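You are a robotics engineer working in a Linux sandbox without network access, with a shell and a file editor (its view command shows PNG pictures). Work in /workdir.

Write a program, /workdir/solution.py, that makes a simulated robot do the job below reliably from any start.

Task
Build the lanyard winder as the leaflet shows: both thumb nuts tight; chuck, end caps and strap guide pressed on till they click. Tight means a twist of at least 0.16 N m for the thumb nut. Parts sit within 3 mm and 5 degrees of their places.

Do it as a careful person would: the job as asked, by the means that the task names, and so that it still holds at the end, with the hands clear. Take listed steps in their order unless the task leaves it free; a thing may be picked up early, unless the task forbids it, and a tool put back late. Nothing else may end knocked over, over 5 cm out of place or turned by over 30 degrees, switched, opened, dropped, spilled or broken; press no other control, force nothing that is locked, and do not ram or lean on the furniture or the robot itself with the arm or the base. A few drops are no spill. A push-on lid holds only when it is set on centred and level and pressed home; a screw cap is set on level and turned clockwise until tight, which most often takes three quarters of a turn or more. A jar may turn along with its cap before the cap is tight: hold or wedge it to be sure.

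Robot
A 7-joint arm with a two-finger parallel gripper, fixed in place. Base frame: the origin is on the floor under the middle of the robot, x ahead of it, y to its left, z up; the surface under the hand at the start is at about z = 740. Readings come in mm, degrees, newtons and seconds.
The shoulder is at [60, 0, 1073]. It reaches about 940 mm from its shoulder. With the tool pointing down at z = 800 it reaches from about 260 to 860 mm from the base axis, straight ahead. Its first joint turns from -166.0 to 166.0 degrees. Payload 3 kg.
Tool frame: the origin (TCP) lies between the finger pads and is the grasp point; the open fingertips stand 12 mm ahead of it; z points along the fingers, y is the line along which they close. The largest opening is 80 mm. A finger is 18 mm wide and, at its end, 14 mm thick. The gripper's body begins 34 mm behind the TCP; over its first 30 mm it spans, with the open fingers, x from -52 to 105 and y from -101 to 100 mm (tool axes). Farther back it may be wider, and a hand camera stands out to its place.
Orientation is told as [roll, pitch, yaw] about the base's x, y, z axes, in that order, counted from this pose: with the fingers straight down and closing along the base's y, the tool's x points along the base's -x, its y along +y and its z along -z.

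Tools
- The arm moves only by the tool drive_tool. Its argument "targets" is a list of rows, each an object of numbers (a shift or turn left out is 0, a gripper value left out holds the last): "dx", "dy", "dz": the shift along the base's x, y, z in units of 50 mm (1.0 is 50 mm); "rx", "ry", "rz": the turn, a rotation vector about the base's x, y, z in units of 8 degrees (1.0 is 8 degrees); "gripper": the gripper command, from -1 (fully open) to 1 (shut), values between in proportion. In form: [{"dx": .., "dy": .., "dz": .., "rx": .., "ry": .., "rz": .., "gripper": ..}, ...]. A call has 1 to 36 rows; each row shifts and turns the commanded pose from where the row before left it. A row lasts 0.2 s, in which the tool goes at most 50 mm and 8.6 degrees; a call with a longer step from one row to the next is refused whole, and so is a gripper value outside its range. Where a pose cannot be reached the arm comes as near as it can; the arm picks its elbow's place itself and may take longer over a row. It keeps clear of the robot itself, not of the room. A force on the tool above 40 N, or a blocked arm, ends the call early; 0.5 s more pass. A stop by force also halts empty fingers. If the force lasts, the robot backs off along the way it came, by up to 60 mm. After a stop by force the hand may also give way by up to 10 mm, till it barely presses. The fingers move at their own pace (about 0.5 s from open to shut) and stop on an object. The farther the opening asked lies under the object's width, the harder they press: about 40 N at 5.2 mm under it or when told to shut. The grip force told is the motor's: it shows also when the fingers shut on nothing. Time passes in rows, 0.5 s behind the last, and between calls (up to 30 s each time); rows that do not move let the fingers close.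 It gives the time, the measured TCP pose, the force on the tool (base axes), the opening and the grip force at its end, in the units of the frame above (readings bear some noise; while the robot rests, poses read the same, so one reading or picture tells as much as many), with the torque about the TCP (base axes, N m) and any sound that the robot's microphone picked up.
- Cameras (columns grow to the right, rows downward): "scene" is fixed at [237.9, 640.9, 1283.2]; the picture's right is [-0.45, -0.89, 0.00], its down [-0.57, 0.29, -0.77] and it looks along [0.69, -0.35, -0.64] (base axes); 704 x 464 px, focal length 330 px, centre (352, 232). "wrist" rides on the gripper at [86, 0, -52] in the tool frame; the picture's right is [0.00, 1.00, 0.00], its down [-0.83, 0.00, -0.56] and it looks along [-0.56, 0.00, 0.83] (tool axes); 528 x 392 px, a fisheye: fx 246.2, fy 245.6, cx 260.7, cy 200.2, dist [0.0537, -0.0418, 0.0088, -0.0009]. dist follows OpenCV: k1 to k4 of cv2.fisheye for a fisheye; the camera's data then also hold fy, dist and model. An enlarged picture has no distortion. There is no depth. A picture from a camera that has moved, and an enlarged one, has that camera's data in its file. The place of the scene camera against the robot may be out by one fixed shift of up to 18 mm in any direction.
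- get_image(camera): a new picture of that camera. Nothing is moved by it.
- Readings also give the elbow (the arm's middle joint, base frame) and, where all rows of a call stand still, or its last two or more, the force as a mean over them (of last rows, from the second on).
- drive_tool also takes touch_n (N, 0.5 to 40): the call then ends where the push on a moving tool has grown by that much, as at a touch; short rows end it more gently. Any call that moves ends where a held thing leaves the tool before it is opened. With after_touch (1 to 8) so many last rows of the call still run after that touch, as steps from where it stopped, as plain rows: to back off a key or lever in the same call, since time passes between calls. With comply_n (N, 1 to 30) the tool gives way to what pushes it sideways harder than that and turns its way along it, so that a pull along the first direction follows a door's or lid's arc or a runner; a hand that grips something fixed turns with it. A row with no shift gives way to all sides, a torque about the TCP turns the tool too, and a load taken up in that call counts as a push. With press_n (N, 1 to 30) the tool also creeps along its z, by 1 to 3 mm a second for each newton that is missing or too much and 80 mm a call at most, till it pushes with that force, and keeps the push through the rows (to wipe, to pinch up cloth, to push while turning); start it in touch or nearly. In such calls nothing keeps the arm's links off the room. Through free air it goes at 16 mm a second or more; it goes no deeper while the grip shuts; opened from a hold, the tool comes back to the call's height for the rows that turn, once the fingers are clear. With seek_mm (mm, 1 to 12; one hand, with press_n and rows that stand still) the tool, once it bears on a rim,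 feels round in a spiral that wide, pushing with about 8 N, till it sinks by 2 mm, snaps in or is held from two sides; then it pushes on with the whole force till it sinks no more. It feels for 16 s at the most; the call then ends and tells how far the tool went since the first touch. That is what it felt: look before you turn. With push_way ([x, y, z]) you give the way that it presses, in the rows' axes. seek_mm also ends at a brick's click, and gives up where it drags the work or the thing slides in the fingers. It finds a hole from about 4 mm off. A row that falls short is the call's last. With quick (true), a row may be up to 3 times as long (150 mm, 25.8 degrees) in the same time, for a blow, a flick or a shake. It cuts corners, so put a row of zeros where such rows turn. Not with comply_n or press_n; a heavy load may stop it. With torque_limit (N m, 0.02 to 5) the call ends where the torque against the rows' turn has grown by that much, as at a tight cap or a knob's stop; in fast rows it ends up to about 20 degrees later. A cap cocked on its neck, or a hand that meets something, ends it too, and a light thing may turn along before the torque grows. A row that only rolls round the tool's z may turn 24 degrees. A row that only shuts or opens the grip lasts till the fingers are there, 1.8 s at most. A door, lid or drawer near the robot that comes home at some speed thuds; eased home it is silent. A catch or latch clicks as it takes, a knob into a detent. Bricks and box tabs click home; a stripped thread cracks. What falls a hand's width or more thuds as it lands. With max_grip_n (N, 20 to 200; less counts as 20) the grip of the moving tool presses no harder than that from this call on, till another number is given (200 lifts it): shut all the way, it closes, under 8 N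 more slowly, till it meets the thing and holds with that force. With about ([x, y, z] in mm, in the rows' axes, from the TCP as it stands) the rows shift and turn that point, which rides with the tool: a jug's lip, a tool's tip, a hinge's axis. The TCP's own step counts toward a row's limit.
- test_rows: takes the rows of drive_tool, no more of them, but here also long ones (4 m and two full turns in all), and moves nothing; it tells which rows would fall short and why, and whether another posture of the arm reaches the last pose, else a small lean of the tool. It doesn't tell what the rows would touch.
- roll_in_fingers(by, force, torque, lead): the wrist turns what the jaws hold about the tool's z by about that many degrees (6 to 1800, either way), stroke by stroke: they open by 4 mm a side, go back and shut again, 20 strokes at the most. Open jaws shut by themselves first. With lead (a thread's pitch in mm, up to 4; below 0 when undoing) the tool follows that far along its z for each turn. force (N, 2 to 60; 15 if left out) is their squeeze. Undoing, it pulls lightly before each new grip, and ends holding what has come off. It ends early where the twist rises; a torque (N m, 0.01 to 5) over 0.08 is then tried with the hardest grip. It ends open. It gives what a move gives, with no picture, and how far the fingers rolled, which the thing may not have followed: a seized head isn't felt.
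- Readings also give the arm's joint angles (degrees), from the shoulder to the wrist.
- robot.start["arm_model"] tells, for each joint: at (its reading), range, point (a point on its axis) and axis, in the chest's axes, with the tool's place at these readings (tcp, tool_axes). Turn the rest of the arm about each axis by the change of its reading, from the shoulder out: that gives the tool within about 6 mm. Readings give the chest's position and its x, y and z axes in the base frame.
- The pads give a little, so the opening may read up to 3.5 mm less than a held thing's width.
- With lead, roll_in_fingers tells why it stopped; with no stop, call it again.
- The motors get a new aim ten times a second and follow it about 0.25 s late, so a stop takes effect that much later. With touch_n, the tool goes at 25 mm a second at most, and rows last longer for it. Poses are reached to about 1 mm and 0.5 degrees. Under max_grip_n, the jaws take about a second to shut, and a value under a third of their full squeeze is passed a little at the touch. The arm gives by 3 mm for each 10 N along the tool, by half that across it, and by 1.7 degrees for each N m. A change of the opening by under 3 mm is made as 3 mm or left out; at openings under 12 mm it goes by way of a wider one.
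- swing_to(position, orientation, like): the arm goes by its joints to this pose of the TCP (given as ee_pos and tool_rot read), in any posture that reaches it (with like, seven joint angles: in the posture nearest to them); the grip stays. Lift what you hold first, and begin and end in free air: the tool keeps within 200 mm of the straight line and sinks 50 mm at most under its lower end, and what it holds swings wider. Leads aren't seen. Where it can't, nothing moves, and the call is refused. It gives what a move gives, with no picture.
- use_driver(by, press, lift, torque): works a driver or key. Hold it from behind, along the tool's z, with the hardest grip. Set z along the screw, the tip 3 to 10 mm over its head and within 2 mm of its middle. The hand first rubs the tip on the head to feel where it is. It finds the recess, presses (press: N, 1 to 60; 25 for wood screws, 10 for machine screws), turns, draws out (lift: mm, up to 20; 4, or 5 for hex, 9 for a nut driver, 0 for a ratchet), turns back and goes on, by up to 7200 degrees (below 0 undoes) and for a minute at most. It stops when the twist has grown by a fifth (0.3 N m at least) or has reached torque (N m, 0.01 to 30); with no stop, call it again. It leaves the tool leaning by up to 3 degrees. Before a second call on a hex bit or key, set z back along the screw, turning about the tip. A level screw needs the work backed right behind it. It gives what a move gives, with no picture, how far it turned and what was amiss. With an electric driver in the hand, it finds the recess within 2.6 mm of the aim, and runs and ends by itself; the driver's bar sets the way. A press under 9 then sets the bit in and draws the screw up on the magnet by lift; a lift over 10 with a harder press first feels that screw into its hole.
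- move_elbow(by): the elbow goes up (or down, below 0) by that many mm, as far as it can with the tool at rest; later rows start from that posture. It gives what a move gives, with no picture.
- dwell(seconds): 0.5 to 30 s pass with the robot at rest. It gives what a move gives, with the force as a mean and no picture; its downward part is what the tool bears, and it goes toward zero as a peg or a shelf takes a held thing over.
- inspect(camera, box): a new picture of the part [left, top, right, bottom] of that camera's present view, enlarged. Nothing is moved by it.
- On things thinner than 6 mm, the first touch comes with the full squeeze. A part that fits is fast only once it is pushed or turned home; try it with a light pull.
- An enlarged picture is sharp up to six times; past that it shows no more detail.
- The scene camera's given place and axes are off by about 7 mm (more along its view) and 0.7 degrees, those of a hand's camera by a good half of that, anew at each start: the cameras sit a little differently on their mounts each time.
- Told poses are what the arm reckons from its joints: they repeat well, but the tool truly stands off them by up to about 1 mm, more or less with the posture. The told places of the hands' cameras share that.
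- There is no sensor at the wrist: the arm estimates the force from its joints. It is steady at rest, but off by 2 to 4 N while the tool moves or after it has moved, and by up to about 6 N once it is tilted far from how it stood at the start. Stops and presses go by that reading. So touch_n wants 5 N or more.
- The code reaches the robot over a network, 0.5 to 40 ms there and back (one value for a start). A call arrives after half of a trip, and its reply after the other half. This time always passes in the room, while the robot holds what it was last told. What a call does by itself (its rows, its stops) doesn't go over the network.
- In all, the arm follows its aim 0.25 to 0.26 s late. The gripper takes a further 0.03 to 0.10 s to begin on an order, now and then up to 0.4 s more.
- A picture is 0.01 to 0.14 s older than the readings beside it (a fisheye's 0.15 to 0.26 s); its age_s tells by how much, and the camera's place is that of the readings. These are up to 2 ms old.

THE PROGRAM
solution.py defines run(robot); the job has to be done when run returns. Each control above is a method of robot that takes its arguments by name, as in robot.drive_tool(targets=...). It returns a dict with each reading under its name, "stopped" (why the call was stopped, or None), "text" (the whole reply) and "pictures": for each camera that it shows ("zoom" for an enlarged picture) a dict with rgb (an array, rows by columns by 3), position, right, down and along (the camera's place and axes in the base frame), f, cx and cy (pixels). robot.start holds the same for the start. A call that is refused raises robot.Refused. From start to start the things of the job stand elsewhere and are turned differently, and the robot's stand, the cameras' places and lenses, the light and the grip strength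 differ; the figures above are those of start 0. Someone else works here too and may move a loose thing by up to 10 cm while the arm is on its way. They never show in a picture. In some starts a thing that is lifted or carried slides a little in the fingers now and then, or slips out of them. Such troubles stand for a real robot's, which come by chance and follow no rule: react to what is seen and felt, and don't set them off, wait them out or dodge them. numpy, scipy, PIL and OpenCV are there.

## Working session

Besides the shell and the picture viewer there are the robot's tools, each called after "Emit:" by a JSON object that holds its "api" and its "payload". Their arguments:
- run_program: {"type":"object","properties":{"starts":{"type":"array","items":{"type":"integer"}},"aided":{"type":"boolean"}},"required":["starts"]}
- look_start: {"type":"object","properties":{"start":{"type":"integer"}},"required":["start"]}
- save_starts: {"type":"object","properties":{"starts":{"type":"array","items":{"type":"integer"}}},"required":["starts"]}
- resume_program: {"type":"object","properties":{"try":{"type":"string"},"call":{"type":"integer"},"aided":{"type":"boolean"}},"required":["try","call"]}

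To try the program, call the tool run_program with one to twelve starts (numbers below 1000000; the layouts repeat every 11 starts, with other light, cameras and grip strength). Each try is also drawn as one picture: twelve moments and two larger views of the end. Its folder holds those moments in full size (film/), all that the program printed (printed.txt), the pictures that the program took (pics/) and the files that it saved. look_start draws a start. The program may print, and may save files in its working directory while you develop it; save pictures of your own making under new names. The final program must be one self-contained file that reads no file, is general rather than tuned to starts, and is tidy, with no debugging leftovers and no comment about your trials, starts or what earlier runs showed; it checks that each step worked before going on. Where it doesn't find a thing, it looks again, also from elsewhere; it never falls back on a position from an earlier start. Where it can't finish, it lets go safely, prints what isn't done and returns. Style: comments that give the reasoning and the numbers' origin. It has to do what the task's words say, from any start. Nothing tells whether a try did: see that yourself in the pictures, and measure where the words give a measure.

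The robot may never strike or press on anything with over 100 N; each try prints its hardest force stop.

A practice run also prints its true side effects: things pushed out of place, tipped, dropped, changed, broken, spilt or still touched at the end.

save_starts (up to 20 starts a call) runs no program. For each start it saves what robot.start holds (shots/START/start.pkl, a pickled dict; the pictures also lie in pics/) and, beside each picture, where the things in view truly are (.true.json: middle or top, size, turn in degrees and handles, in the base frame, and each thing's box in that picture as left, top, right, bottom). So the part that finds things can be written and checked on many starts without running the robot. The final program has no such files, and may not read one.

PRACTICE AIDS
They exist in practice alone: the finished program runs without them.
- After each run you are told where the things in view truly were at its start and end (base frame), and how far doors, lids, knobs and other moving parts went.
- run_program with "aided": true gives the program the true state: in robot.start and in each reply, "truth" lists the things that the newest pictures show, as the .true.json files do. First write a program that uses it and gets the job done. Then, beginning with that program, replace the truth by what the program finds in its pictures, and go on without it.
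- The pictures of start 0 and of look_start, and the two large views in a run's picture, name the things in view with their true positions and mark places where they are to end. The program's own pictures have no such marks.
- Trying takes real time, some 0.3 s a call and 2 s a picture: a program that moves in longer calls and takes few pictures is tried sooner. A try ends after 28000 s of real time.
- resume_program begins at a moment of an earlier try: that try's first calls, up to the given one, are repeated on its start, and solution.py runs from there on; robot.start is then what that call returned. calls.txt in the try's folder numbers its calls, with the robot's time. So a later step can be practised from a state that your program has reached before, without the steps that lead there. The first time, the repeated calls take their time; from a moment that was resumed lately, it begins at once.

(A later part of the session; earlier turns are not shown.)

Emit:
{"api": "run_program", "payload": {"starts": [11,12,13,14,15,16,17,18,19,20,21]}}

```text
start 11: the program ran to its end; ended at 37 s after 40 calls; force stops 0; side effects: none; picture: runs/008_start11/film.png
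truly, at the start (base frame, mm): brass bush middle [638.0, 246.0, 745.0], turned -23.0 degrees; brass bush middle [513.0, -21.0, 745.0], turned -148.0 degrees; brass bush middle [752.0, 237.0, 745.0], turned 12.0 degrees; crank wheel middle [520.0, 312.0, 765.0], turned -171.0 degrees; white gear middle [660.0, 355.0, 752.0], turned 151.0 degrees; blue gear middle [629.0, 488.0, 756.0], turned 36.0 degrees; guide roller middle [503.0, -458.0, 754.0], turned -123.0 degrees; guide roller middle [624.0, -283.0, 754.0], turned 19.0 degrees; guide roller middle [502.0, -270.0, 754.0], turned 95.0 degrees; thumb nut middle [386.0, -165.0, 747.0], turned -88.0 degrees; thumb nut middle [452.0, -63.0, 747.0], turned 31.0 degrees; card chuck middle [711.0, -530.0, 752.0], turned -66.0 degrees; end cap middle [435.0, 70.0, 747.0], turned 94.0 degrees; end cap middle [513.0, -127.0, 747.0], turned -100.0 degrees; end cap middle [460.0, -393.0, 747.0], turned -166.0 degrees; strap guide middle [720.0, -437.0, 750.0], turned 114.0 degrees
truly, at the end (base frame, mm): brass bush middle [638.0, 246.0, 745.0], turned -23.0 degrees; brass bush middle [513.0, -21.0, 745.0], turned -148.0 degrees; brass bush middle [752.0, 237.0, 745.0], turned 12.0 degrees; crank wheel middle [520.0, 312.0, 765.0], turned -171.0 degrees; white gear middle [660.0, 355.0, 752.0], turned 151.0 degrees; blue gear middle [629.0, 488.0, 756.0], turned 36.0 degrees; guide roller middle [503.0, -458.0, 754.0], turned -123.0 degrees; guide roller middle [624.0, -283.0, 754.0], turned 19.0 degrees; guide roller middle [502.0, -270.0, 754.0], turned 95.0 degrees; thumb nut middle [386.0, -165.0, 747.0], turned -88.0 degrees; thumb nut middle [452.0, -63.0, 747.0], turned 31.0 degrees; card chuck middle [711.0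, -530.0, 752.0], turned -66.0 degrees; end cap middle [435.0, 70.0, 747.0], turned 94.0 degrees; end cap middle [513.0, -127.0, 747.0], turned -100.0 degrees; end cap middle [460.0, -393.0, 747.0], turned -166.0 degrees; strap guide middle [720.0, -437.0, 750.0], turned 114.0 degrees
[-27.8, -39.3, -4.8, 147.6, -3.2, 71.7, -30.5]
[-17.1, -36.9, 14.6, 144.9, 9.2, 71.4, -8.3]
plate [616.  12. 740.] -90.00000000000001 0.8680555
[-17.0, -30.2, 17.1, 144.5, 9.4, 64.9, -6.1]
[-20.4, 0.8, 4.9, 130.9, -0.3, 48.3, -55.3]
[-14.7, -1.9, 10.3, 134.3, 0.2, 47.8, 35.5]
[-15.3, 27.8, 13.6, 89.8, -6.8, 91.0, 0.0]
[-6.0, 1.5, 17.5, 133.4, -0.4, 45.4, 51.5]
[-11.2, -0.3, 11.5, 135.8, 0.4, 44.3, -39.8]
[18.0, 25.2, 32.8, 79.9, -2.8, 87.9, 49.6]
[-2.4, -6.9, 20.8, 116.9, 6.8, 82.9, 16.2]
[-16.9, -7.6, 0.1, 118.2, -4.0, 82.8, -16.1]
[-30.9, 19.0, -13.2, 85.2, -5.3, 86.5, -42.7]

start 12: the program ran to its end; ended at 40 s after 40 calls; force stops 0; side effects: none; picture: runs/008_start12/film.png
truly, at the start (base frame, mm): brass bush middle [437.0, 208.0, 745.0], turned -130.0 degrees; brass bush middle [569.0, 447.0, 745.0], turned 99.0 degrees; brass bush middle [517.0, 569.0, 745.0], turned -160.0 degrees; crank wheel middle [754.0, 484.0, 765.0], turned -113.0 degrees; white gear middle [606.0, 541.0, 752.0], turned -12.0 degrees; blue gear middle [415.0, 379.0, 756.0], turned 137.0 degrees; guide roller middle [433.0, -176.0, 754.0], turned -21.0 degrees; guide roller middle [717.0, 28.0, 754.0], turned 93.0 degrees; guide roller middle [606.0, -189.0, 754.0], turned -60.0 degrees; thumb nut middle [474.0, 41.0, 747.0], turned -137.0 degrees; thumb nut middle [786.0, -261.0, 747.0], turned -19.0 degrees; card chuck middle [431.0, -54.0, 752.0], turned -126.0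 degrees; end cap middle [501.0, 151.0, 747.0], turned -123.0 degrees; end cap middle [534.0, -77.0, 747.0], turned -105.0 degrees; end cap middle [605.0, -142.0, 747.0], turned 153.0 degrees; strap guide middle [755.0, -124.0, 750.0], turned -95.0 degrees
truly, at the end (base frame, mm): brass bush middle [437.0, 208.0, 745.0], turned -130.0 degrees; brass bush middle [569.0, 447.0, 745.0], turned 99.0 degrees; brass bush middle [517.0, 569.0, 745.0], turned -160.0 degrees; crank wheel middle [754.0, 484.0, 765.0], turned -113.0 degrees; white gear middle [606.0, 541.0, 752.0], turned -12.0 degrees; blue gear middle [415.0, 379.0, 756.0], turned 137.0 degrees; guide roller middle [433.0, -176.0, 754.0], turned -21.0 degrees; guide roller middle [717.0, 28.0, 754.0], turned 93.0 degrees; guide roller middle [606.0, -189.0, 754.0], turned -60.0 degrees; thumb nut middle [474.0, 41.0, 747.0], turned -137.0 degrees; thumb nut middle [786.0, -261.0, 747.0], turned -19.0 degrees; card chuck middle [431.0, -54.0, 752.0], turned -126.0 degrees; end cap middle [501.0, 151.0, 747.0], turned -123.0 degrees; end cap middle [534.0, -77.0, 747.0], turned -105.0 degrees; end cap middle [605.0, -142.0, 747.0], turned 153.0 degrees; strap guide middle [755.0, -124.0, 750.0], turned -95.0 degrees
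[18.3, -22.9, 0.8, 135.2, 0.3, 67.7, 18.9]
[10.8, -36.1, -9.2, 145.1, -5.7, 70.7, 5.3]
plate [616. 204. 740.] -92.00000000000001 0.86095256
[19.6, -19.1, 8.0, 136.1, 3.1, 62.9, 27.8]
[14.0, -2.6, -7.5, 135.1, -0.2, 47.3, -31.4]
[18.1, 1.3, -0.7, 130.3, -0.1, 48.5, 59.4]
[13.3, 29.2, -1.8, 86.9, 7.1, 91.2, 12.0]
[31.6, 12.6, -1.4, 118.5, 1.0, 48.9, 71.8]
[20.3, 5.3, 1.5, 128.5, -0.1, 45.9, -15.9]
clock: 29.0
ee_pos: [523.5, 575.5, 1091.1]
tool_rot: [0.5, 11.6, 5.4]
wrist_force: [-1.0, -0.3, -0.2]
ft_torque: [0.06, -0.19, 0.17]
gripper_width: 80.0
gripper_force: 0.2
joint angles: [46.3, 58.9, 9.2, 22.6, 0.9, 106.5, 46.4]
elbow: [267.0, 235.1, 1166.0]
out of reach, approached as far as the arm can: row 10 (row 10: the arm is stretched; short by 42.0 mm and 4.0 degrees)
joints allow a turn about the tool's z of: [70.0, -260.0]
chest position: [-0.1, -0.0, 1072.8]
chest axes: [[1.0, 0.0, 0.0], [0.0, 1.0, 0.0], [0.0, 0.0, 1.0]]
[46.3, 58.9, 9.2, 22.7, 0.9, 106.5, 46.4]
[30.7, 10.7, 6.3, 96.2, 7.8, 84.1, 37.5]
[14.3, -12.1, -8.3, 122.8, 0.5, 83.0, 8.4]
[-0.5, -4.6, -25.8, 114.3, -7.7, 82.8, -22.2]

start 13: the program ran to its end; ended at 42 s after 40 calls; force stops 0; side effects: none; picture: runs/008_start13/film.png
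truly, at the start (base frame, mm): brass bush middle [617.0, 21.0, 745.0], turned 75.0 degrees; crank wheel middle [857.0, -139.0, 765.0], turned 155.0 degrees; white gear middle [621.0, -78.0, 752.0], turned 37.0 degrees; blue gear middle [716.0, -171.0, 756.0], turned -121.0 degrees; guide roller middle [622.0, -471.0, 754.0], turned -155.0 degrees; guide roller middle [506.0, -632.0, 754.0], turned 160.0 degrees; guide roller middle [390.0, -258.0, 754.0], turned 127.0 degrees; thumb nut middle [124.0, -614.0, 747.0], turned 147.0 degrees; thumb nut middle [478.0, -233.0, 747.0], turned 19.0 degrees; card chuck middle [361.0, -640.0, 752.0], turned -38.0 degrees; end cap middle [312.0, -481.0, 747.0], turned 34.0 degrees; end cap middle [422.0, -585.0, 747.0], turned -142.0 degrees; end cap middle [336.0, -509.0, 747.0], turned -8.0 degrees; strap guide middle [408.0, -691.0, 750.0], turned 32.0 degrees
truly, at the end (base frame, mm): brass bush middle [593.0, -133.0, 745.0], turned -117.0 degrees; brass bush middle [617.0, 21.0, 745.0], turned 75.0 degrees; brass bush middle [917.0, -36.0, 745.0], turned -157.0 degrees; crank wheel middle [857.0, -139.0, 765.0], turned 155.0 degrees; white gear middle [621.0, -78.0, 752.0], turned 37.0 degrees; blue gear middle [716.0, -171.0, 756.0], turned -121.0 degrees; guide roller middle [622.0, -471.0, 754.0], turned -155.0 degrees; guide roller middle [506.0, -632.0, 754.0], turned 160.0 degrees; guide roller middle [390.0, -258.0, 754.0], turned 127.0 degrees; thumb nut middle [124.0, -614.0, 747.0], turned 147.0 degrees; thumb nut middle [478.0, -233.0, 747.0], turned 19.0 degrees; card chuck middle [361.0, -640.0, 752.0], turned -38.0 degrees; end cap middle [312.0, -481.0, 747.0], turned 34.0 degrees; end cap middle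 [422.0, -585.0, 747.0], turned -142.0 degrees; end cap middle [336.0, -509.0, 747.0], turned -8.0 degrees; strap guide middle [408.0, -691.0, 750.0], turned 32.0 degrees
[-87.2, -3.3, -2.7, 115.2, -0.2, 68.1, -89.8]
[-57.3, -53.0, 44.2, 142.7, 34.2, 82.3, -32.1]
plate [ 588. -364.  740.] -136.0 0.881562
[-97.1, -27.0, 59.8, 128.8, 25.0, 67.5, -4.2]
[-105.8, 18.7, 60.7, 118.8, -20.4, 53.9, -27.9]
[-84.5, 14.9, 48.1, 118.4, -14.2, 52.5, 57.1]
[-65.7, 51.8, 43.7, 61.0, -24.6, 105.1, 18.8]
[-69.4, 24.2, 47.9, 111.4, -22.0, 53.9, 75.4]
[-93.6, 26.9, 63.7, 116.8, -29.7, 54.4, -8.2]
clock: 30.6
ee_pos: [791.0, -17.2, 1095.7]
tool_rot: [0.5, 12.2, -40.2]
wrist_force: [-0.8, -0.6, 1.1]
ft_torque: [0.04, -0.16, 0.03]
gripper_width: 79.9
gripper_force: 0.1
joint angles: [-15.3, 59.8, 44.0, 26.6, -28.4, 108.3, 45.5]
elbow: [367.0, -25.0, 1181.1]
out of reach, approached as far as the arm can: row 10 (row 10: the arm is stretched; short by 23.0 mm and 2.0 degrees)
joints allow a turn about the tool's z of: [70.0, -250.0]
chest position: [0.0, 0.2, 1073.0]
chest axes: [[1.0, 0.0001, 0.0], [-0.0001, 1.0, 0.0], [0.0, 0.0, 1.0]]
[-15.4, 59.8, 44.0, 26.6, -28.4, 108.2, 45.5]
[-63.9, 21.1, 53.6, 91.4, -8.7, 87.7, 36.9]
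[-87.1, 1.4, 38.1, 107.8, -1.5, 84.7, -2.7]
[-101.1, 19.4, 30.5, 86.7, -15.8, 89.6, -23.1]

start 14: the program ran to its end; ended at 41 s after 40 calls; force stops 0; side effects: none; picture: runs/008_start14/film.png
truly, at the start (base frame, mm): brass bush middle [698.0, -100.0, 745.0], turned 102.0 degrees; brass bush middle [548.0, -237.0, 745.0], turned 4.0 degrees; brass bush middle [398.0, -309.0, 745.0], turned 121.0 degrees; crank wheel middle [902.0, -291.0, 765.0], turned 21.0 degrees; white gear middle [807.0, -47.0, 752.0], turned 124.0 degrees; blue gear middle [619.0, -161.0, 756.0], turned -150.0 degrees; guide roller middle [580.0, -554.0, 754.0], turned 5.0 degrees; guide roller middle [441.0, -635.0, 754.0], turned 92.0 degrees; guide roller middle [312.0, -376.0, 754.0], turned -95.0 degrees; thumb nut middle [211.0, -453.0, 747.0], turned -14.0 degrees; thumb nut middle [344.0, -536.0, 747.0], turned 30.0 degrees; card chuck middle [288.0, -814.0, 752.0], turned 18.0 degrees; end cap middle [360.0, -601.0, 747.0], turned -114.0 degrees; end cap middle [275.0, -501.0, 747.0], turned 25.0 degrees; end cap middle [451.0, -702.0, 747.0], turned 26.0 degrees; strap guide middle [160.0, -728.0, 750.0], turned -157.0 degrees
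truly, at the end (base frame, mm): brass bush middle [698.0, -100.0, 745.0], turned 102.0 degrees; brass bush middle [548.0, -237.0, 745.0], turned 4.0 degrees; brass bush middle [398.0, -309.0, 745.0], turned 121.0 degrees; crank wheel middle [902.0, -291.0, 765.0], turned 21.0 degrees; white gear middle [807.0, -47.0, 752.0], turned 124.0 degrees; blue gear middle [619.0, -161.0, 756.0], turned -150.0 degrees; guide roller middle [580.0, -554.0, 754.0], turned 5.0 degrees; guide roller middle [441.0, -635.0, 754.0], turned 92.0 degrees; guide roller middle [312.0, -376.0, 754.0], turned -95.0 degrees; thumb nut middle [211.0, -453.0, 747.0], turned -14.0 degrees; thumb nut middle [344.0, -536.0, 747.0], turned 30.0 degrees; card chuck middle [288.0, -814.0, 752.0], turned 18.0 degrees; end cap middle [360.0, -601.0, 747.0], turned -114.0 degrees; end cap middle [275.0, -501.0, 747.0], turned 25.0 degrees; end cap middle [451.0, -702.0, 747.0], turned 26.0 degrees; strap guide middle [160.0, -728.0, 750.0], turned -157.0 degrees
[10.4, -28.3, -37.9, 133.6, -18.0, 70.4, -17.8]
[18.8, -37.3, -15.9, 145.1, -10.1, 71.4, 9.2]
plate [ 548. -392.  740.] -134.0 0.83667725
[1.1, -19.5, -35.2, 132.9, -12.4, 63.8, 17.2]
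[-6.0, 14.3, -49.1, 119.1, 13.9, 52.0, -59.0]
[14.5, 16.4, -60.4, 120.4, 18.2, 52.5, 27.8]
[-20.6, 48.2, -39.1, 64.8, 22.8, 103.8, -12.4]
[21.9, 21.6, -54.5, 116.9, 22.3, 52.3, 39.1]
[4.5, 14.8, -45.0, 121.1, 13.7, 49.3, -44.4]
[8.1, 52.3, -29.3, 33.2, 31.5, 108.9, 38.2]
[19.5, 10.7, -45.8, 99.5, 11.9, 86.6, 15.1]
[2.7, 3.7, -58.6, 106.9, 0.4, 84.9, -12.1]
[-39.2, 35.2, -56.9, 76.6, 18.5, 92.2, -49.8]

start 15: the program ran to its end; ended at 38 s after 40 calls; force stops 0; side effects: none; picture: runs/008_start15/film.png
truly, at the start (base frame, mm): brass bush middle [463.0, 216.0, 745.0], turned -148.0 degrees; brass bush middle [441.0, 11.0, 745.0], turned -2.0 degrees; brass bush middle [718.0, 268.0, 745.0], turned -5.0 degrees; crank wheel middle [824.0, 417.0, 765.0], turned -38.0 degrees; white gear middle [580.0, 412.0, 752.0], turned -96.0 degrees; blue gear middle [573.0, 554.0, 756.0], turned -33.0 degrees; guide roller middle [785.0, -166.0, 754.0], turned 2.0 degrees; guide roller middle [641.0, -195.0, 754.0], turned -2.0 degrees; guide roller middle [589.0, -213.0, 754.0], turned 135.0 degrees; thumb nut middle [495.0, -73.0, 747.0], turned 38.0 degrees; thumb nut middle [665.0, -433.0, 747.0], turned -77.0 degrees; card chuck middle [471.0, -294.0, 752.0], turned 165.0 degrees; end cap middle [744.0, -104.0, 747.0], turned 128.0 degrees; end cap middle [561.0, -410.0, 747.0], turned 5.0 degrees; strap guide middle [698.0, -365.0, 750.0], turned 38.0 degrees; winder base middle [620.0, 60.0, 795.0], turned -90.0 degrees
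truly, at the end (base frame, mm): brass bush middle [463.0, 216.0, 745.0], turned -148.0 degrees; brass bush middle [441.0, 11.0, 745.0], turned -2.0 degrees; brass bush middle [718.0, 268.0, 745.0], turned -5.0 degrees; crank wheel middle [824.0, 417.0, 765.0], turned -38.0 degrees; white gear middle [580.0, 412.0, 752.0], turned -96.0 degrees; blue gear middle [573.0, 554.0, 756.0], turned -33.0 degrees; guide roller middle [785.0, -166.0, 754.0], turned 2.0 degrees; guide roller middle [641.0, -195.0, 754.0], turned -2.0 degrees; guide roller middle [589.0, -213.0, 754.0], turned 135.0 degrees; thumb nut middle [495.0, -73.0, 747.0], turned 38.0 degrees; thumb nut middle [665.0, -433.0, 747.0], turned -77.0 degrees; card chuck middle [471.0, -294.0, 752.0], turned 165.0 degrees; end cap middle [762.0, 17.0, 747.0], turned -144.0 degrees; end cap middle [744.0, -104.0, 747.0], turned 128.0 degrees; end cap middle [561.0, -410.0, 747.0], turned 5.0 degrees; strap guide middle [698.0, -365.0, 750.0], turned 38.0 degrees
[21.0, -24.8, -45.0, 129.1, -18.4, 70.1, -14.6]
[25.2, -38.5, -21.3, 144.8, -13.7, 72.3, 12.5]
plate [620.  52. 740.] -90.00000000000001 0.84952974
[28.8, -29.1, -19.2, 143.4, -10.2, 64.7, 16.2]
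[32.9, -0.2, -43.8, 132.0, -0.1, 48.0, -50.8]
[34.7, -1.8, -34.6, 133.8, -1.0, 47.7, 40.7]
[25.1, 31.2, -32.1, 89.3, 12.5, 92.1, -9.8]
[47.8, 3.9, -32.4, 131.0, 3.3, 45.5, 52.9]
[38.4, 0.7, -33.3, 134.7, 0.3, 44.5, -35.1]
[58.0, 30.0, -18.2, 69.3, 18.4, 92.5, 40.3]
[48.8, -3.2, -24.9, 113.0, 4.4, 83.1, 23.0]
[38.5, -13.8, -47.0, 119.5, -11.7, 84.0, -3.4]
[10.2, 24.4, -59.7, 91.0, 10.4, 86.1, -50.9]

start 16: the program ran to its end; ended at 38 s after 40 calls; force stops 0; side effects: none; picture: runs/008_start16/film.png
truly, at the start (base frame, mm): brass bush middle [636.0, 551.0, 745.0], turned 77.0 degrees; brass bush middle [459.0, 293.0, 745.0], turned 173.0 degrees; brass bush middle [746.0, 234.0, 745.0], turned 60.0 degrees; crank wheel middle [792.0, 486.0, 765.0], turned 164.0 degrees; white gear middle [483.0, 428.0, 752.0], turned 51.0 degrees; blue gear middle [621.0, 618.0, 756.0], turned 122.0 degrees; guide roller middle [519.0, -79.0, 754.0], turned -113.0 degrees; guide roller middle [729.0, -69.0, 754.0], turned -26.0 degrees; guide roller middle [632.0, -277.0, 754.0], turned -155.0 degrees; thumb nut middle [617.0, -150.0, 747.0], turned -150.0 degrees; thumb nut middle [464.0, -264.0, 747.0], turned -152.0 degrees; card chuck middle [448.0, -126.0, 752.0], turned 15.0 degrees; end cap middle [733.0, 69.0, 747.0], turned -73.0 degrees; end cap middle [731.0, 18.0, 747.0], turned 28.0 degrees; end cap middle [596.0, -72.0, 747.0], turned -89.0 degrees; strap guide middle [691.0, -293.0, 750.0], turned 38.0 degrees
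truly, at the end (base frame, mm): brass bush middle [636.0, 551.0, 745.0], turned 77.0 degrees; brass bush middle [459.0, 293.0, 745.0], turned 173.0 degrees; brass bush middle [746.0, 234.0, 745.0], turned 60.0 degrees; crank wheel middle [792.0, 486.0, 765.0], turned 164.0 degrees; white gear middle [483.0, 428.0, 752.0], turned 51.0 degrees; blue gear middle [621.0, 618.0, 756.0], turned 122.0 degrees; guide roller middle [519.0, -79.0, 754.0], turned -113.0 degrees; guide roller middle [729.0, -69.0, 754.0], turned -26.0 degrees; guide roller middle [632.0, -277.0, 754.0], turned -155.0 degrees; thumb nut middle [617.0, -150.0, 747.0], turned -150.0 degrees; thumb nut middle [464.0, -264.0, 747.0], turned -152.0 degrees; card chuck middle [448.0, -126.0, 752.0], turned 15.0 degrees; end cap middle [733.0, 69.0, 747.0], turned -73.0 degrees; end cap middle [731.0, 18.0, 747.0], turned 28.0 degrees; end cap middle [596.0, -72.0, 747.0], turned -89.0 degrees; strap guide middle [691.0, -293.0, 750.0], turned 38.0 degrees
[-9.4, -27.3, -1.2, 138.9, -0.5, 68.4, -10.4]
[-5.5, -35.8, 4.6, 145.2, 2.9, 70.5, -2.8]
plate [616. 160. 740.] -90.00000000000001 0.84291184
[1.5, -24.2, 19.2, 139.6, 8.5, 63.7, 15.3]
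[-3.4, -2.1, 4.7, 134.5, 0.0, 47.7, -38.4]
[1.3, -0.4, 11.2, 132.4, -0.3, 47.7, 52.5]
[-1.3, 28.9, 11.9, 88.1, -0.5, 91.3, 10.9]
[13.3, 9.0, 13.6, 123.9, -2.7, 47.1, 68.5]
[3.4, 3.3, 13.4, 131.3, -1.4, 45.3, -22.0]
clock: 26.2
ee_pos: [502.9, 582.1, 1109.0]
tool_rot: [0.4, 13.1, 2.8]
wrist_force: [0.4, -0.1, 1.1]
ft_torque: [-0.14, -0.08, 0.2]
gripper_width: 79.9
gripper_force: 0.0
joint angles: [43.9, 56.0, 20.2, 26.4, -6.2, 106.8, 52.5]
elbow: [260.1, 232.0, 1185.0]
out of reach, approached as far as the arm can: row 11 (row 11: the arm is stretched; short by 30.0 mm and 3.0 degrees)
joints allow a turn about the tool's z of: [70.0, -260.0]
chest position: [-0.0, 0.1, 1073.1]
chest axes: [[1.0, 0.0001, 0.0], [-0.0001, 1.0, 0.0], [0.0, 0.0, 1.0]]
[43.9, 56.0, 20.2, 26.5, -6.2, 106.7, 52.5]
[16.8, 5.4, 17.2, 103.4, 6.0, 83.1, 32.6]
[0.8, -11.3, -0.9, 121.9, 0.1, 83.7, 0.3]
[-13.3, 2.4, -17.5, 106.9, -6.7, 82.9, -29.2]

start 17: the program ran to its end; ended at 37 s after 40 calls; force stops 0; side effects: none; picture: runs/008_start17/film.png
truly, at the start (base frame, mm): brass bush middle [502.0, 55.0, 745.0], turned -63.0 degrees; brass bush middle [442.0, 195.0, 745.0], turned -32.0 degrees; brass bush middle [536.0, 440.0, 745.0], turned 87.0 degrees; crank wheel middle [738.0, 415.0, 765.0], turned -89.0 degrees; white gear middle [591.0, 271.0, 752.0], turned -50.0 degrees; blue gear middle [503.0, 303.0, 756.0], turned -21.0 degrees; guide roller middle [618.0, -254.0, 754.0], turned -125.0 degrees; guide roller middle [703.0, -219.0, 754.0], turned -65.0 degrees; guide roller middle [492.0, -298.0, 754.0], turned 122.0 degrees; thumb nut middle [737.0, -287.0, 747.0], turned 168.0 degrees; thumb nut middle [395.0, -285.0, 747.0], turned -8.0 degrees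; card chuck middle [508.0, -488.0, 752.0], turned 81.0 degrees; end cap middle [833.0, -191.0, 747.0], turned 158.0 degrees; end cap middle [535.0, -238.0, 747.0], turned -96.0 degrees; end cap middle [526.0, -388.0, 747.0], turned 156.0 degrees; strap guide middle [653.0, -328.0, 750.0], turned 72.0 degrees
truly, at the end (base frame, mm): brass bush middle [502.0, 55.0, 745.0], turned -63.0 degrees; brass bush middle [442.0, 195.0, 745.0], turned -32.0 degrees; brass bush middle [536.0, 440.0, 745.0], turned 87.0 degrees; crank wheel middle [738.0, 415.0, 765.0], turned -89.0 degrees; white gear middle [591.0, 271.0, 752.0], turned -50.0 degrees; blue gear middle [503.0, 303.0, 756.0], turned -21.0 degrees; guide roller middle [618.0, -254.0, 754.0], turned -125.0 degrees; guide roller middle [703.0, -219.0, 754.0], turned -65.0 degrees; guide roller middle [492.0, -298.0, 754.0], turned 122.0 degrees; thumb nut middle [737.0, -287.0, 747.0], turned 168.0 degrees; thumb nut middle [395.0, -285.0, 747.0], turned -8.0 degrees; card chuck middle [508.0, -488.0, 752.0], turned 81.0 degrees; end cap middle [535.0, -238.0, 747.0], turned -96.0 degrees; end cap middle [526.0, -388.0, 747.0], turned 156.0 degrees; strap guide middle [653.0, -328.0, 750.0], turned 72.0 degrees
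[-2.3, -23.4, -1.3, 135.6, -0.5, 68.0, -3.4]
[-1.0, -35.5, 0.9, 145.1, 0.6, 70.5, -0.5]
plate [612.  16. 740.] -88.00000000000001 0.8429273
[-0.2, -29.5, 1.5, 145.3, 0.9, 64.2, -1.0]
[-1.6, 0.9, -13.6, 130.9, 0.5, 48.2, -57.8]
[2.7, -2.4, -7.0, 134.7, -0.4, 47.7, 34.2]
[0.5, 26.8, -4.6, 90.8, -1.0, 90.3, -6.1]
[12.3, 0.2, -0.5, 135.1, 0.5, 44.4, 49.4]
[6.6, -0.7, -6.0, 136.3, -0.2, 44.5, -41.0]
[30.9, 19.9, 16.6, 84.1, 4.3, 86.9, 44.0]
[14.9, -7.8, 4.9, 118.4, 5.0, 82.8, 16.5]
[-1.4, -8.0, -14.5, 118.4, -6.1, 82.5, -15.9]
[-17.0, 22.5, -29.9, 82.9, 0.6, 86.7, -47.9]

start 18: the program ran to its end; ended at 41 s after 40 calls; force stops 0; side effects: none; picture: runs/008_start18/film.png
truly, at the start (base frame, mm): brass bush middle [469.0, 515.0, 745.0], turned -144.0 degrees; brass bush middle [506.0, 335.0, 745.0], turned -45.0 degrees; brass bush middle [731.0, 358.0, 745.0], turned 111.0 degrees; crank wheel middle [636.0, 556.0, 765.0], turned 143.0 degrees; white gear middle [408.0, 427.0, 752.0], turned -14.0 degrees; blue gear middle [449.0, 657.0, 756.0], turned 51.0 degrees; guide roller middle [729.0, 214.0, 754.0], turned -96.0 degrees; guide roller middle [464.0, 278.0, 754.0], turned -79.0 degrees; guide roller middle [744.0, 46.0, 754.0], turned -162.0 degrees; thumb nut middle [486.0, 118.0, 747.0], turned -176.0 degrees; thumb nut middle [606.0, -143.0, 747.0], turned 125.0 degrees; card chuck middle [688.0, -178.0, 752.0], turned -29.0 degrees; end cap middle [740.0, 157.0, 747.0], turned 136.0 degrees; end cap middle [738.0, 119.0, 747.0], turned -129.0 degrees; end cap middle [624.0, -258.0, 747.0], turned -46.0 degrees; strap guide middle [676.0, -298.0, 750.0], turned -123.0 degrees
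truly, at the end (base frame, mm): brass bush middle [469.0, 515.0, 745.0], turned -144.0 degrees; brass bush middle [506.0, 335.0, 745.0], turned -45.0 degrees; brass bush middle [731.0, 358.0, 745.0], turned 111.0 degrees; crank wheel middle [636.0, 556.0, 765.0], turned 143.0 degrees; white gear middle [408.0, 427.0, 752.0], turned -14.0 degrees; blue gear middle [449.0, 657.0, 756.0], turned 51.0 degrees; guide roller middle [729.0, 214.0, 754.0], turned -96.0 degrees; guide roller middle [464.0, 278.0, 754.0], turned -79.0 degrees; guide roller middle [744.0, 46.0, 754.0], turned -162.0 degrees; thumb nut middle [486.0, 118.0, 747.0], turned -176.0 degrees; thumb nut middle [606.0, -143.0, 747.0], turned 125.0 degrees; card chuck middle [688.0, -178.0, 752.0], turned -29.0 degrees; end cap middle [740.0, 157.0, 747.0], turned 136.0 degrees; end cap middle [738.0, 119.0, 747.0], turned -129.0 degrees; end cap middle [624.0, -258.0, 747.0], turned -46.0 degrees; strap guide middle [676.0, -298.0, 750.0], turned -123.0 degrees
[5.5, -24.5, -19.2, 135.1, -8.5, 68.4, -9.0]
[9.1, -36.0, -7.8, 145.2, -4.9, 70.7, 4.4]
plate [616. 200. 740.] -90.00000000000001 0.8516849
[17.9, -19.9, 8.5, 136.8, 3.2, 62.9, 24.4]
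[12.7, -1.7, -6.7, 134.0, -0.3, 47.9, -33.7]
[17.0, 1.1, -0.3, 130.5, -0.5, 48.3, 56.8]
[12.3, 29.8, -0.8, 85.9, 6.0, 92.0, 10.4]
[30.2, 11.6, -0.1, 119.8, -0.1, 48.6, 70.1]
[18.9, 5.4, 2.2, 128.6, -0.4, 46.0, -18.6]
clock: 29.1
ee_pos: [507.2, 585.6, 1096.0]
tool_rot: [0.4, 12.1, 5.3]
wrist_force: [1.3, 0.5, -0.4]
ft_torque: [-0.07, 0.1, 0.05]
gripper_width: 80.0
gripper_force: 0.0
joint angles: [46.9, 57.1, 10.9, 25.3, 0.1, 105.9, 48.3]
elbow: [260.0, 237.0, 1176.0]
out of reach, approached as far as the arm can: row 10 (row 10: the arm is stretched; short by 24.0 mm and 2.0 degrees)
joints allow a turn about the tool's z of: [70.0, -260.0]
chest position: [0.1, 0.1, 1073.0]
chest axes: [[1.0, 0.0, 0.0], [0.0, 1.0, 0.0], [0.0, 0.0, 1.0]]
[46.9, 57.1, 10.9, 25.4, 0.1, 105.9, 48.2]
[28.7, 9.3, 8.3, 98.1, 7.2, 84.0, 35.2]
[12.2, -11.4, -7.0, 122.1, 0.0, 83.2, 5.6]
[-2.7, -1.2, -24.1, 110.8, -6.8, 82.9, -25.1]

start 19: the program ran to its end; ended at 38 s after 40 calls; force stops 0; side effects: none; picture: runs/008_start19/film.png
truly, at the start (base frame, mm): brass bush middle [625.0, -52.0, 745.0], turned 127.0 degrees; brass bush middle [775.0, -41.0, 745.0], turned -21.0 degrees; brass bush middle [553.0, -131.0, 745.0], turned -16.0 degrees; crank wheel middle [900.0, -221.0, 765.0], turned -62.0 degrees; white gear middle [889.0, -14.0, 752.0], turned -124.0 degrees; blue gear middle [707.0, 74.0, 756.0], turned -145.0 degrees; guide roller middle [718.0, -373.0, 754.0], turned 51.0 degrees; guide roller middle [382.0, -632.0, 754.0], turned 89.0 degrees; guide roller middle [416.0, -532.0, 754.0], turned -87.0 degrees; thumb nut middle [472.0, -211.0, 747.0], turned -110.0 degrees; thumb nut middle [340.0, -347.0, 747.0], turned -70.0 degrees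; card chuck middle [337.0, -703.0, 752.0], turned 144.0 degrees; end cap middle [673.0, -441.0, 747.0], turned -24.0 degrees; end cap middle [458.0, -642.0, 747.0], turned -144.0 degrees; end cap middle [467.0, -495.0, 747.0], turned -103.0 degrees; strap guide middle [205.0, -548.0, 750.0], turned 43.0 degrees
truly, at the end (base frame, mm): brass bush middle [625.0, -52.0, 745.0], turned 127.0 degrees; brass bush middle [775.0, -41.0, 745.0], turned -21.0 degrees; brass bush middle [553.0, -131.0, 745.0], turned -16.0 degrees; crank wheel middle [900.0, -221.0, 765.0], turned -62.0 degrees; white gear middle [889.0, -14.0, 752.0], turned -124.0 degrees; blue gear middle [707.0, 74.0, 756.0], turned -145.0 degrees; guide roller middle [718.0, -373.0, 754.0], turned 51.0 degrees; guide roller middle [382.0, -632.0, 754.0], turned 89.0 degrees; guide roller middle [416.0, -532.0, 754.0], turned -87.0 degrees; thumb nut middle [472.0, -211.0, 747.0], turned -110.0 degrees; thumb nut middle [340.0, -347.0, 747.0], turned -70.0 degrees; card chuck middle [337.0, -703.0, 752.0], turned 144.0 degrees; end cap middle [673.0, -441.0, 747.0], turned -24.0 degrees; end cap middle [458.0, -642.0, 747.0], turned -144.0 degrees; end cap middle [467.0, -495.0, 747.0], turned -103.0 degrees; strap guide middle [205.0, -548.0, 750.0], turned 43.0 degrees
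[-52.1, -37.9, -1.2, 146.7, -0.8, 71.2, -52.9]
[-36.7, -41.9, 30.3, 144.3, 20.5, 74.4, -19.0]
plate [ 612. -320.  740.] -134.0 0.7967493
[-59.9, -15.0, 32.5, 129.7, 8.8, 63.3, 11.8]
[-64.3, 8.5, 21.2, 121.5, -4.0, 51.0, -36.7]
[-54.8, 9.9, 21.7, 119.8, -4.6, 51.0, 53.4]
[-52.3, 44.4, 24.6, 65.5, -10.6, 100.5, 14.6]
[-41.7, 18.5, 22.3, 111.4, -8.5, 51.8, 68.7]
[-58.9, 14.0, 30.3, 118.9, -9.2, 49.1, -19.2]
clock: 27.6
ee_pos: [795.4, 25.6, 1093.3]
tool_rot: [1.0, 11.6, -37.3]
wrist_force: [0.0, 1.0, -1.2]
ft_torque: [-0.03, -0.09, 0.07]
gripper_width: 79.9
gripper_force: 0.0
joint angles: [-7.3, 59.1, 27.3, 24.0, -14.8, 107.1, 43.0]
elbow: [370.9, -2.0, 1172.1]
out of reach, approached as far as the arm can: row 10 (row 10: the arm is stretched; short by 34.0 mm and 3.0 degrees)
joints allow a turn about the tool's z of: [80.0, -250.0]
chest position: [-0.1, -0.0, 1072.8]
chest axes: [[1.0, 0.0001, 0.0], [-0.0001, 1.0, 0.0], [0.0, 0.0, 1.0]]
[-7.4, 59.1, 27.3, 24.0, -14.8, 107.1, 43.0]
[-38.6, 16.1, 28.2, 90.7, -0.2, 86.7, 33.6]
[-55.9, -0.5, 11.1, 110.0, 0.0, 84.3, -0.7]
[-68.5, 13.2, -4.2, 92.3, -5.7, 87.2, -27.7]

start 20: the program ran to its end; ended at 38 s after 40 calls; force stops 0; side effects: none; picture: runs/008_start20/film.png
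truly, at the start (base frame, mm): brass bush middle [501.0, 84.0, 745.0], turned 145.0 degrees; brass bush middle [699.0, 534.0, 745.0], turned -112.0 degrees; brass bush middle [644.0, 344.0, 745.0], turned -160.0 degrees; crank wheel middle [488.0, 281.0, 765.0], turned -159.0 degrees; white gear middle [851.0, 361.0, 752.0], turned -88.0 degrees; blue gear middle [720.0, 320.0, 756.0], turned -7.0 degrees; guide roller middle [842.0, -310.0, 754.0], turned -86.0 degrees; guide roller middle [665.0, -221.0, 754.0], turned -87.0 degrees; guide roller middle [556.0, -222.0, 754.0], turned 25.0 degrees; thumb nut middle [781.0, 81.0, 747.0], turned -152.0 degrees; thumb nut middle [728.0, -279.0, 747.0], turned 78.0 degrees; card chuck middle [585.0, -438.0, 752.0], turned -58.0 degrees; end cap middle [508.0, 21.0, 747.0], turned 112.0 degrees; end cap middle [515.0, -154.0, 747.0], turned -93.0 degrees; end cap middle [668.0, -363.0, 747.0], turned 113.0 degrees; strap guide middle [649.0, -275.0, 750.0], turned 31.0 degrees
truly, at the end (base frame, mm): brass bush middle [501.0, 84.0, 745.0], turned 145.0 degrees; brass bush middle [699.0, 534.0, 745.0], turned -112.0 degrees; brass bush middle [644.0, 344.0, 745.0], turned -160.0 degrees; crank wheel middle [488.0, 281.0, 765.0], turned -159.0 degrees; white gear middle [851.0, 361.0, 752.0], turned -88.0 degrees; blue gear middle [720.0, 320.0, 756.0], turned -7.0 degrees; guide roller middle [842.0, -310.0, 754.0], turned -86.0 degrees; guide roller middle [665.0, -221.0, 754.0], turned -87.0 degrees; guide roller middle [556.0, -222.0, 754.0], turned 25.0 degrees; thumb nut middle [781.0, 81.0, 747.0], turned -152.0 degrees; thumb nut middle [728.0, -279.0, 747.0], turned 78.0 degrees; card chuck middle [585.0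, -438.0, 752.0], turned -58.0 degrees; end cap middle [508.0, 21.0, 747.0], turned 112.0 degrees; end cap middle [515.0, -154.0, 747.0], turned -93.0 degrees; end cap middle [668.0, -363.0, 747.0], turned 113.0 degrees; strap guide middle [649.0, -275.0, 750.0], turned 31.0 degrees
[-47.9, -8.3, -2.5, 120.8, -0.4, 67.5, -50.2]
[-29.0, -39.4, 24.3, 144.7, 15.8, 72.8, -14.6]
plate [676.  56. 740.] -90.00000000000001 0.8615683
[-30.6, -20.9, 34.7, 133.9, 13.0, 64.1, -3.4]
[-35.6, 9.6, 26.8, 120.9, -5.5, 50.7, -45.4]
[-22.6, 8.0, 23.6, 122.2, -4.1, 50.7, 43.1]
[-18.8, 42.8, 28.1, 69.2, -15.2, 100.1, 8.5]
[-13.4, 13.5, 29.0, 119.2, -8.7, 49.4, 60.5]
[-31.0, 11.5, 36.7, 122.9, -9.2, 48.3, -28.6]
[25.8, 48.2, 37.0, 44.3, -15.9, 102.2, 52.0]
[-14.4, 7.6, 38.1, 101.8, 0.7, 85.0, 23.9]
[-29.9, 0.8, 19.3, 108.4, -2.8, 84.6, -10.0]
[-44.9, 23.3, 12.0, 78.5, -12.3, 90.5, -32.1]

start 21: the program ran to its end; ended at 38 s after 40 calls; force stops 0; side effects: none; picture: runs/008_start21/film.png
truly, at the start (base frame, mm): brass bush middle [607.0, 547.0, 745.0], turned 121.0 degrees; brass bush middle [538.0, 493.0, 745.0], turned 51.0 degrees; brass bush middle [455.0, 295.0, 745.0], turned -134.0 degrees; crank wheel middle [725.0, 449.0, 765.0], turned 173.0 degrees; white gear middle [379.0, 281.0, 752.0], turned 62.0 degrees; blue gear middle [709.0, 601.0, 756.0], turned -4.0 degrees; guide roller middle [722.0, -123.0, 754.0], turned 107.0 degrees; guide roller middle [663.0, -122.0, 754.0], turned -88.0 degrees; guide roller middle [745.0, 69.0, 754.0], turned -9.0 degrees; thumb nut middle [402.0, -230.0, 747.0], turned 140.0 degrees; thumb nut middle [511.0, 60.0, 747.0], turned 6.0 degrees; card chuck middle [760.0, -228.0, 752.0], turned -158.0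 degrees; end cap middle [492.0, -20.0, 747.0], turned -64.0 degrees; end cap middle [472.0, -138.0, 747.0], turned -11.0 degrees; end cap middle [461.0, -243.0, 747.0], turned -64.0 degrees; strap guide middle [657.0, -211.0, 750.0], turned -146.0 degrees
truly, at the end (base frame, mm): brass bush middle [607.0, 547.0, 745.0], turned 121.0 degrees; brass bush middle [538.0, 493.0, 745.0], turned 51.0 degrees; brass bush middle [455.0, 295.0, 745.0], turned -134.0 degrees; crank wheel middle [725.0, 449.0, 765.0], turned 173.0 degrees; white gear middle [379.0, 281.0, 752.0], turned 62.0 degrees; blue gear middle [709.0, 601.0, 756.0], turned -4.0 degrees; guide roller middle [722.0, -123.0, 754.0], turned 107.0 degrees; guide roller middle [663.0, -122.0, 754.0], turned -88.0 degrees; guide roller middle [745.0, 69.0, 754.0], turned -9.0 degrees; thumb nut middle [402.0, -230.0, 747.0], turned 140.0 degrees; thumb nut middle [511.0, 60.0, 747.0], turned 6.0 degrees; card chuck middle [760.0, -228.0, 752.0], turned -158.0 degrees; end cap middle [492.0, -20.0, 747.0], turned -64.0 degrees; end cap middle [472.0, -138.0, 747.0], turned -11.0 degrees; end cap middle [461.0, -243.0, 747.0], turned -64.0 degrees; strap guide middle [657.0, -211.0, 750.0], turned -146.0 degrees
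[31.1, -22.0, 0.5, 134.3, 0.2, 67.6, 31.6]
[19.6, -37.5, -16.6, 145.1, -10.6, 71.5, 9.7]
plate [624. 108. 740.] -90.00000000000001 0.856496
[25.4, -24.8, -9.3, 141.0, -4.3, 63.5, 18.9]
[23.0, -0.6, -27.6, 132.6, -0.2, 48.1, -44.4]
[26.3, -0.6, -19.7, 132.5, -0.7, 48.0, 46.9]
[19.8, 30.3, -20.0, 87.2, 10.0, 92.4, -2.1]
[39.8, 7.1, -18.7, 126.4, 3.6, 47.2, 58.7]
[29.6, 2.6, -18.6, 132.3, 1.1, 45.1, -29.5]
[50.2, 44.7, -4.9, 43.7, 13.7, 101.3, 47.7]
[39.9, 1.6, -11.8, 107.7, 7.1, 83.0, 26.6]
[27.9, -11.4, -31.4, 120.2, -6.6, 83.7, -0.7]
[11.1, 12.2, -49.9, 99.4, 0.5, 83.5, -39.1]
```

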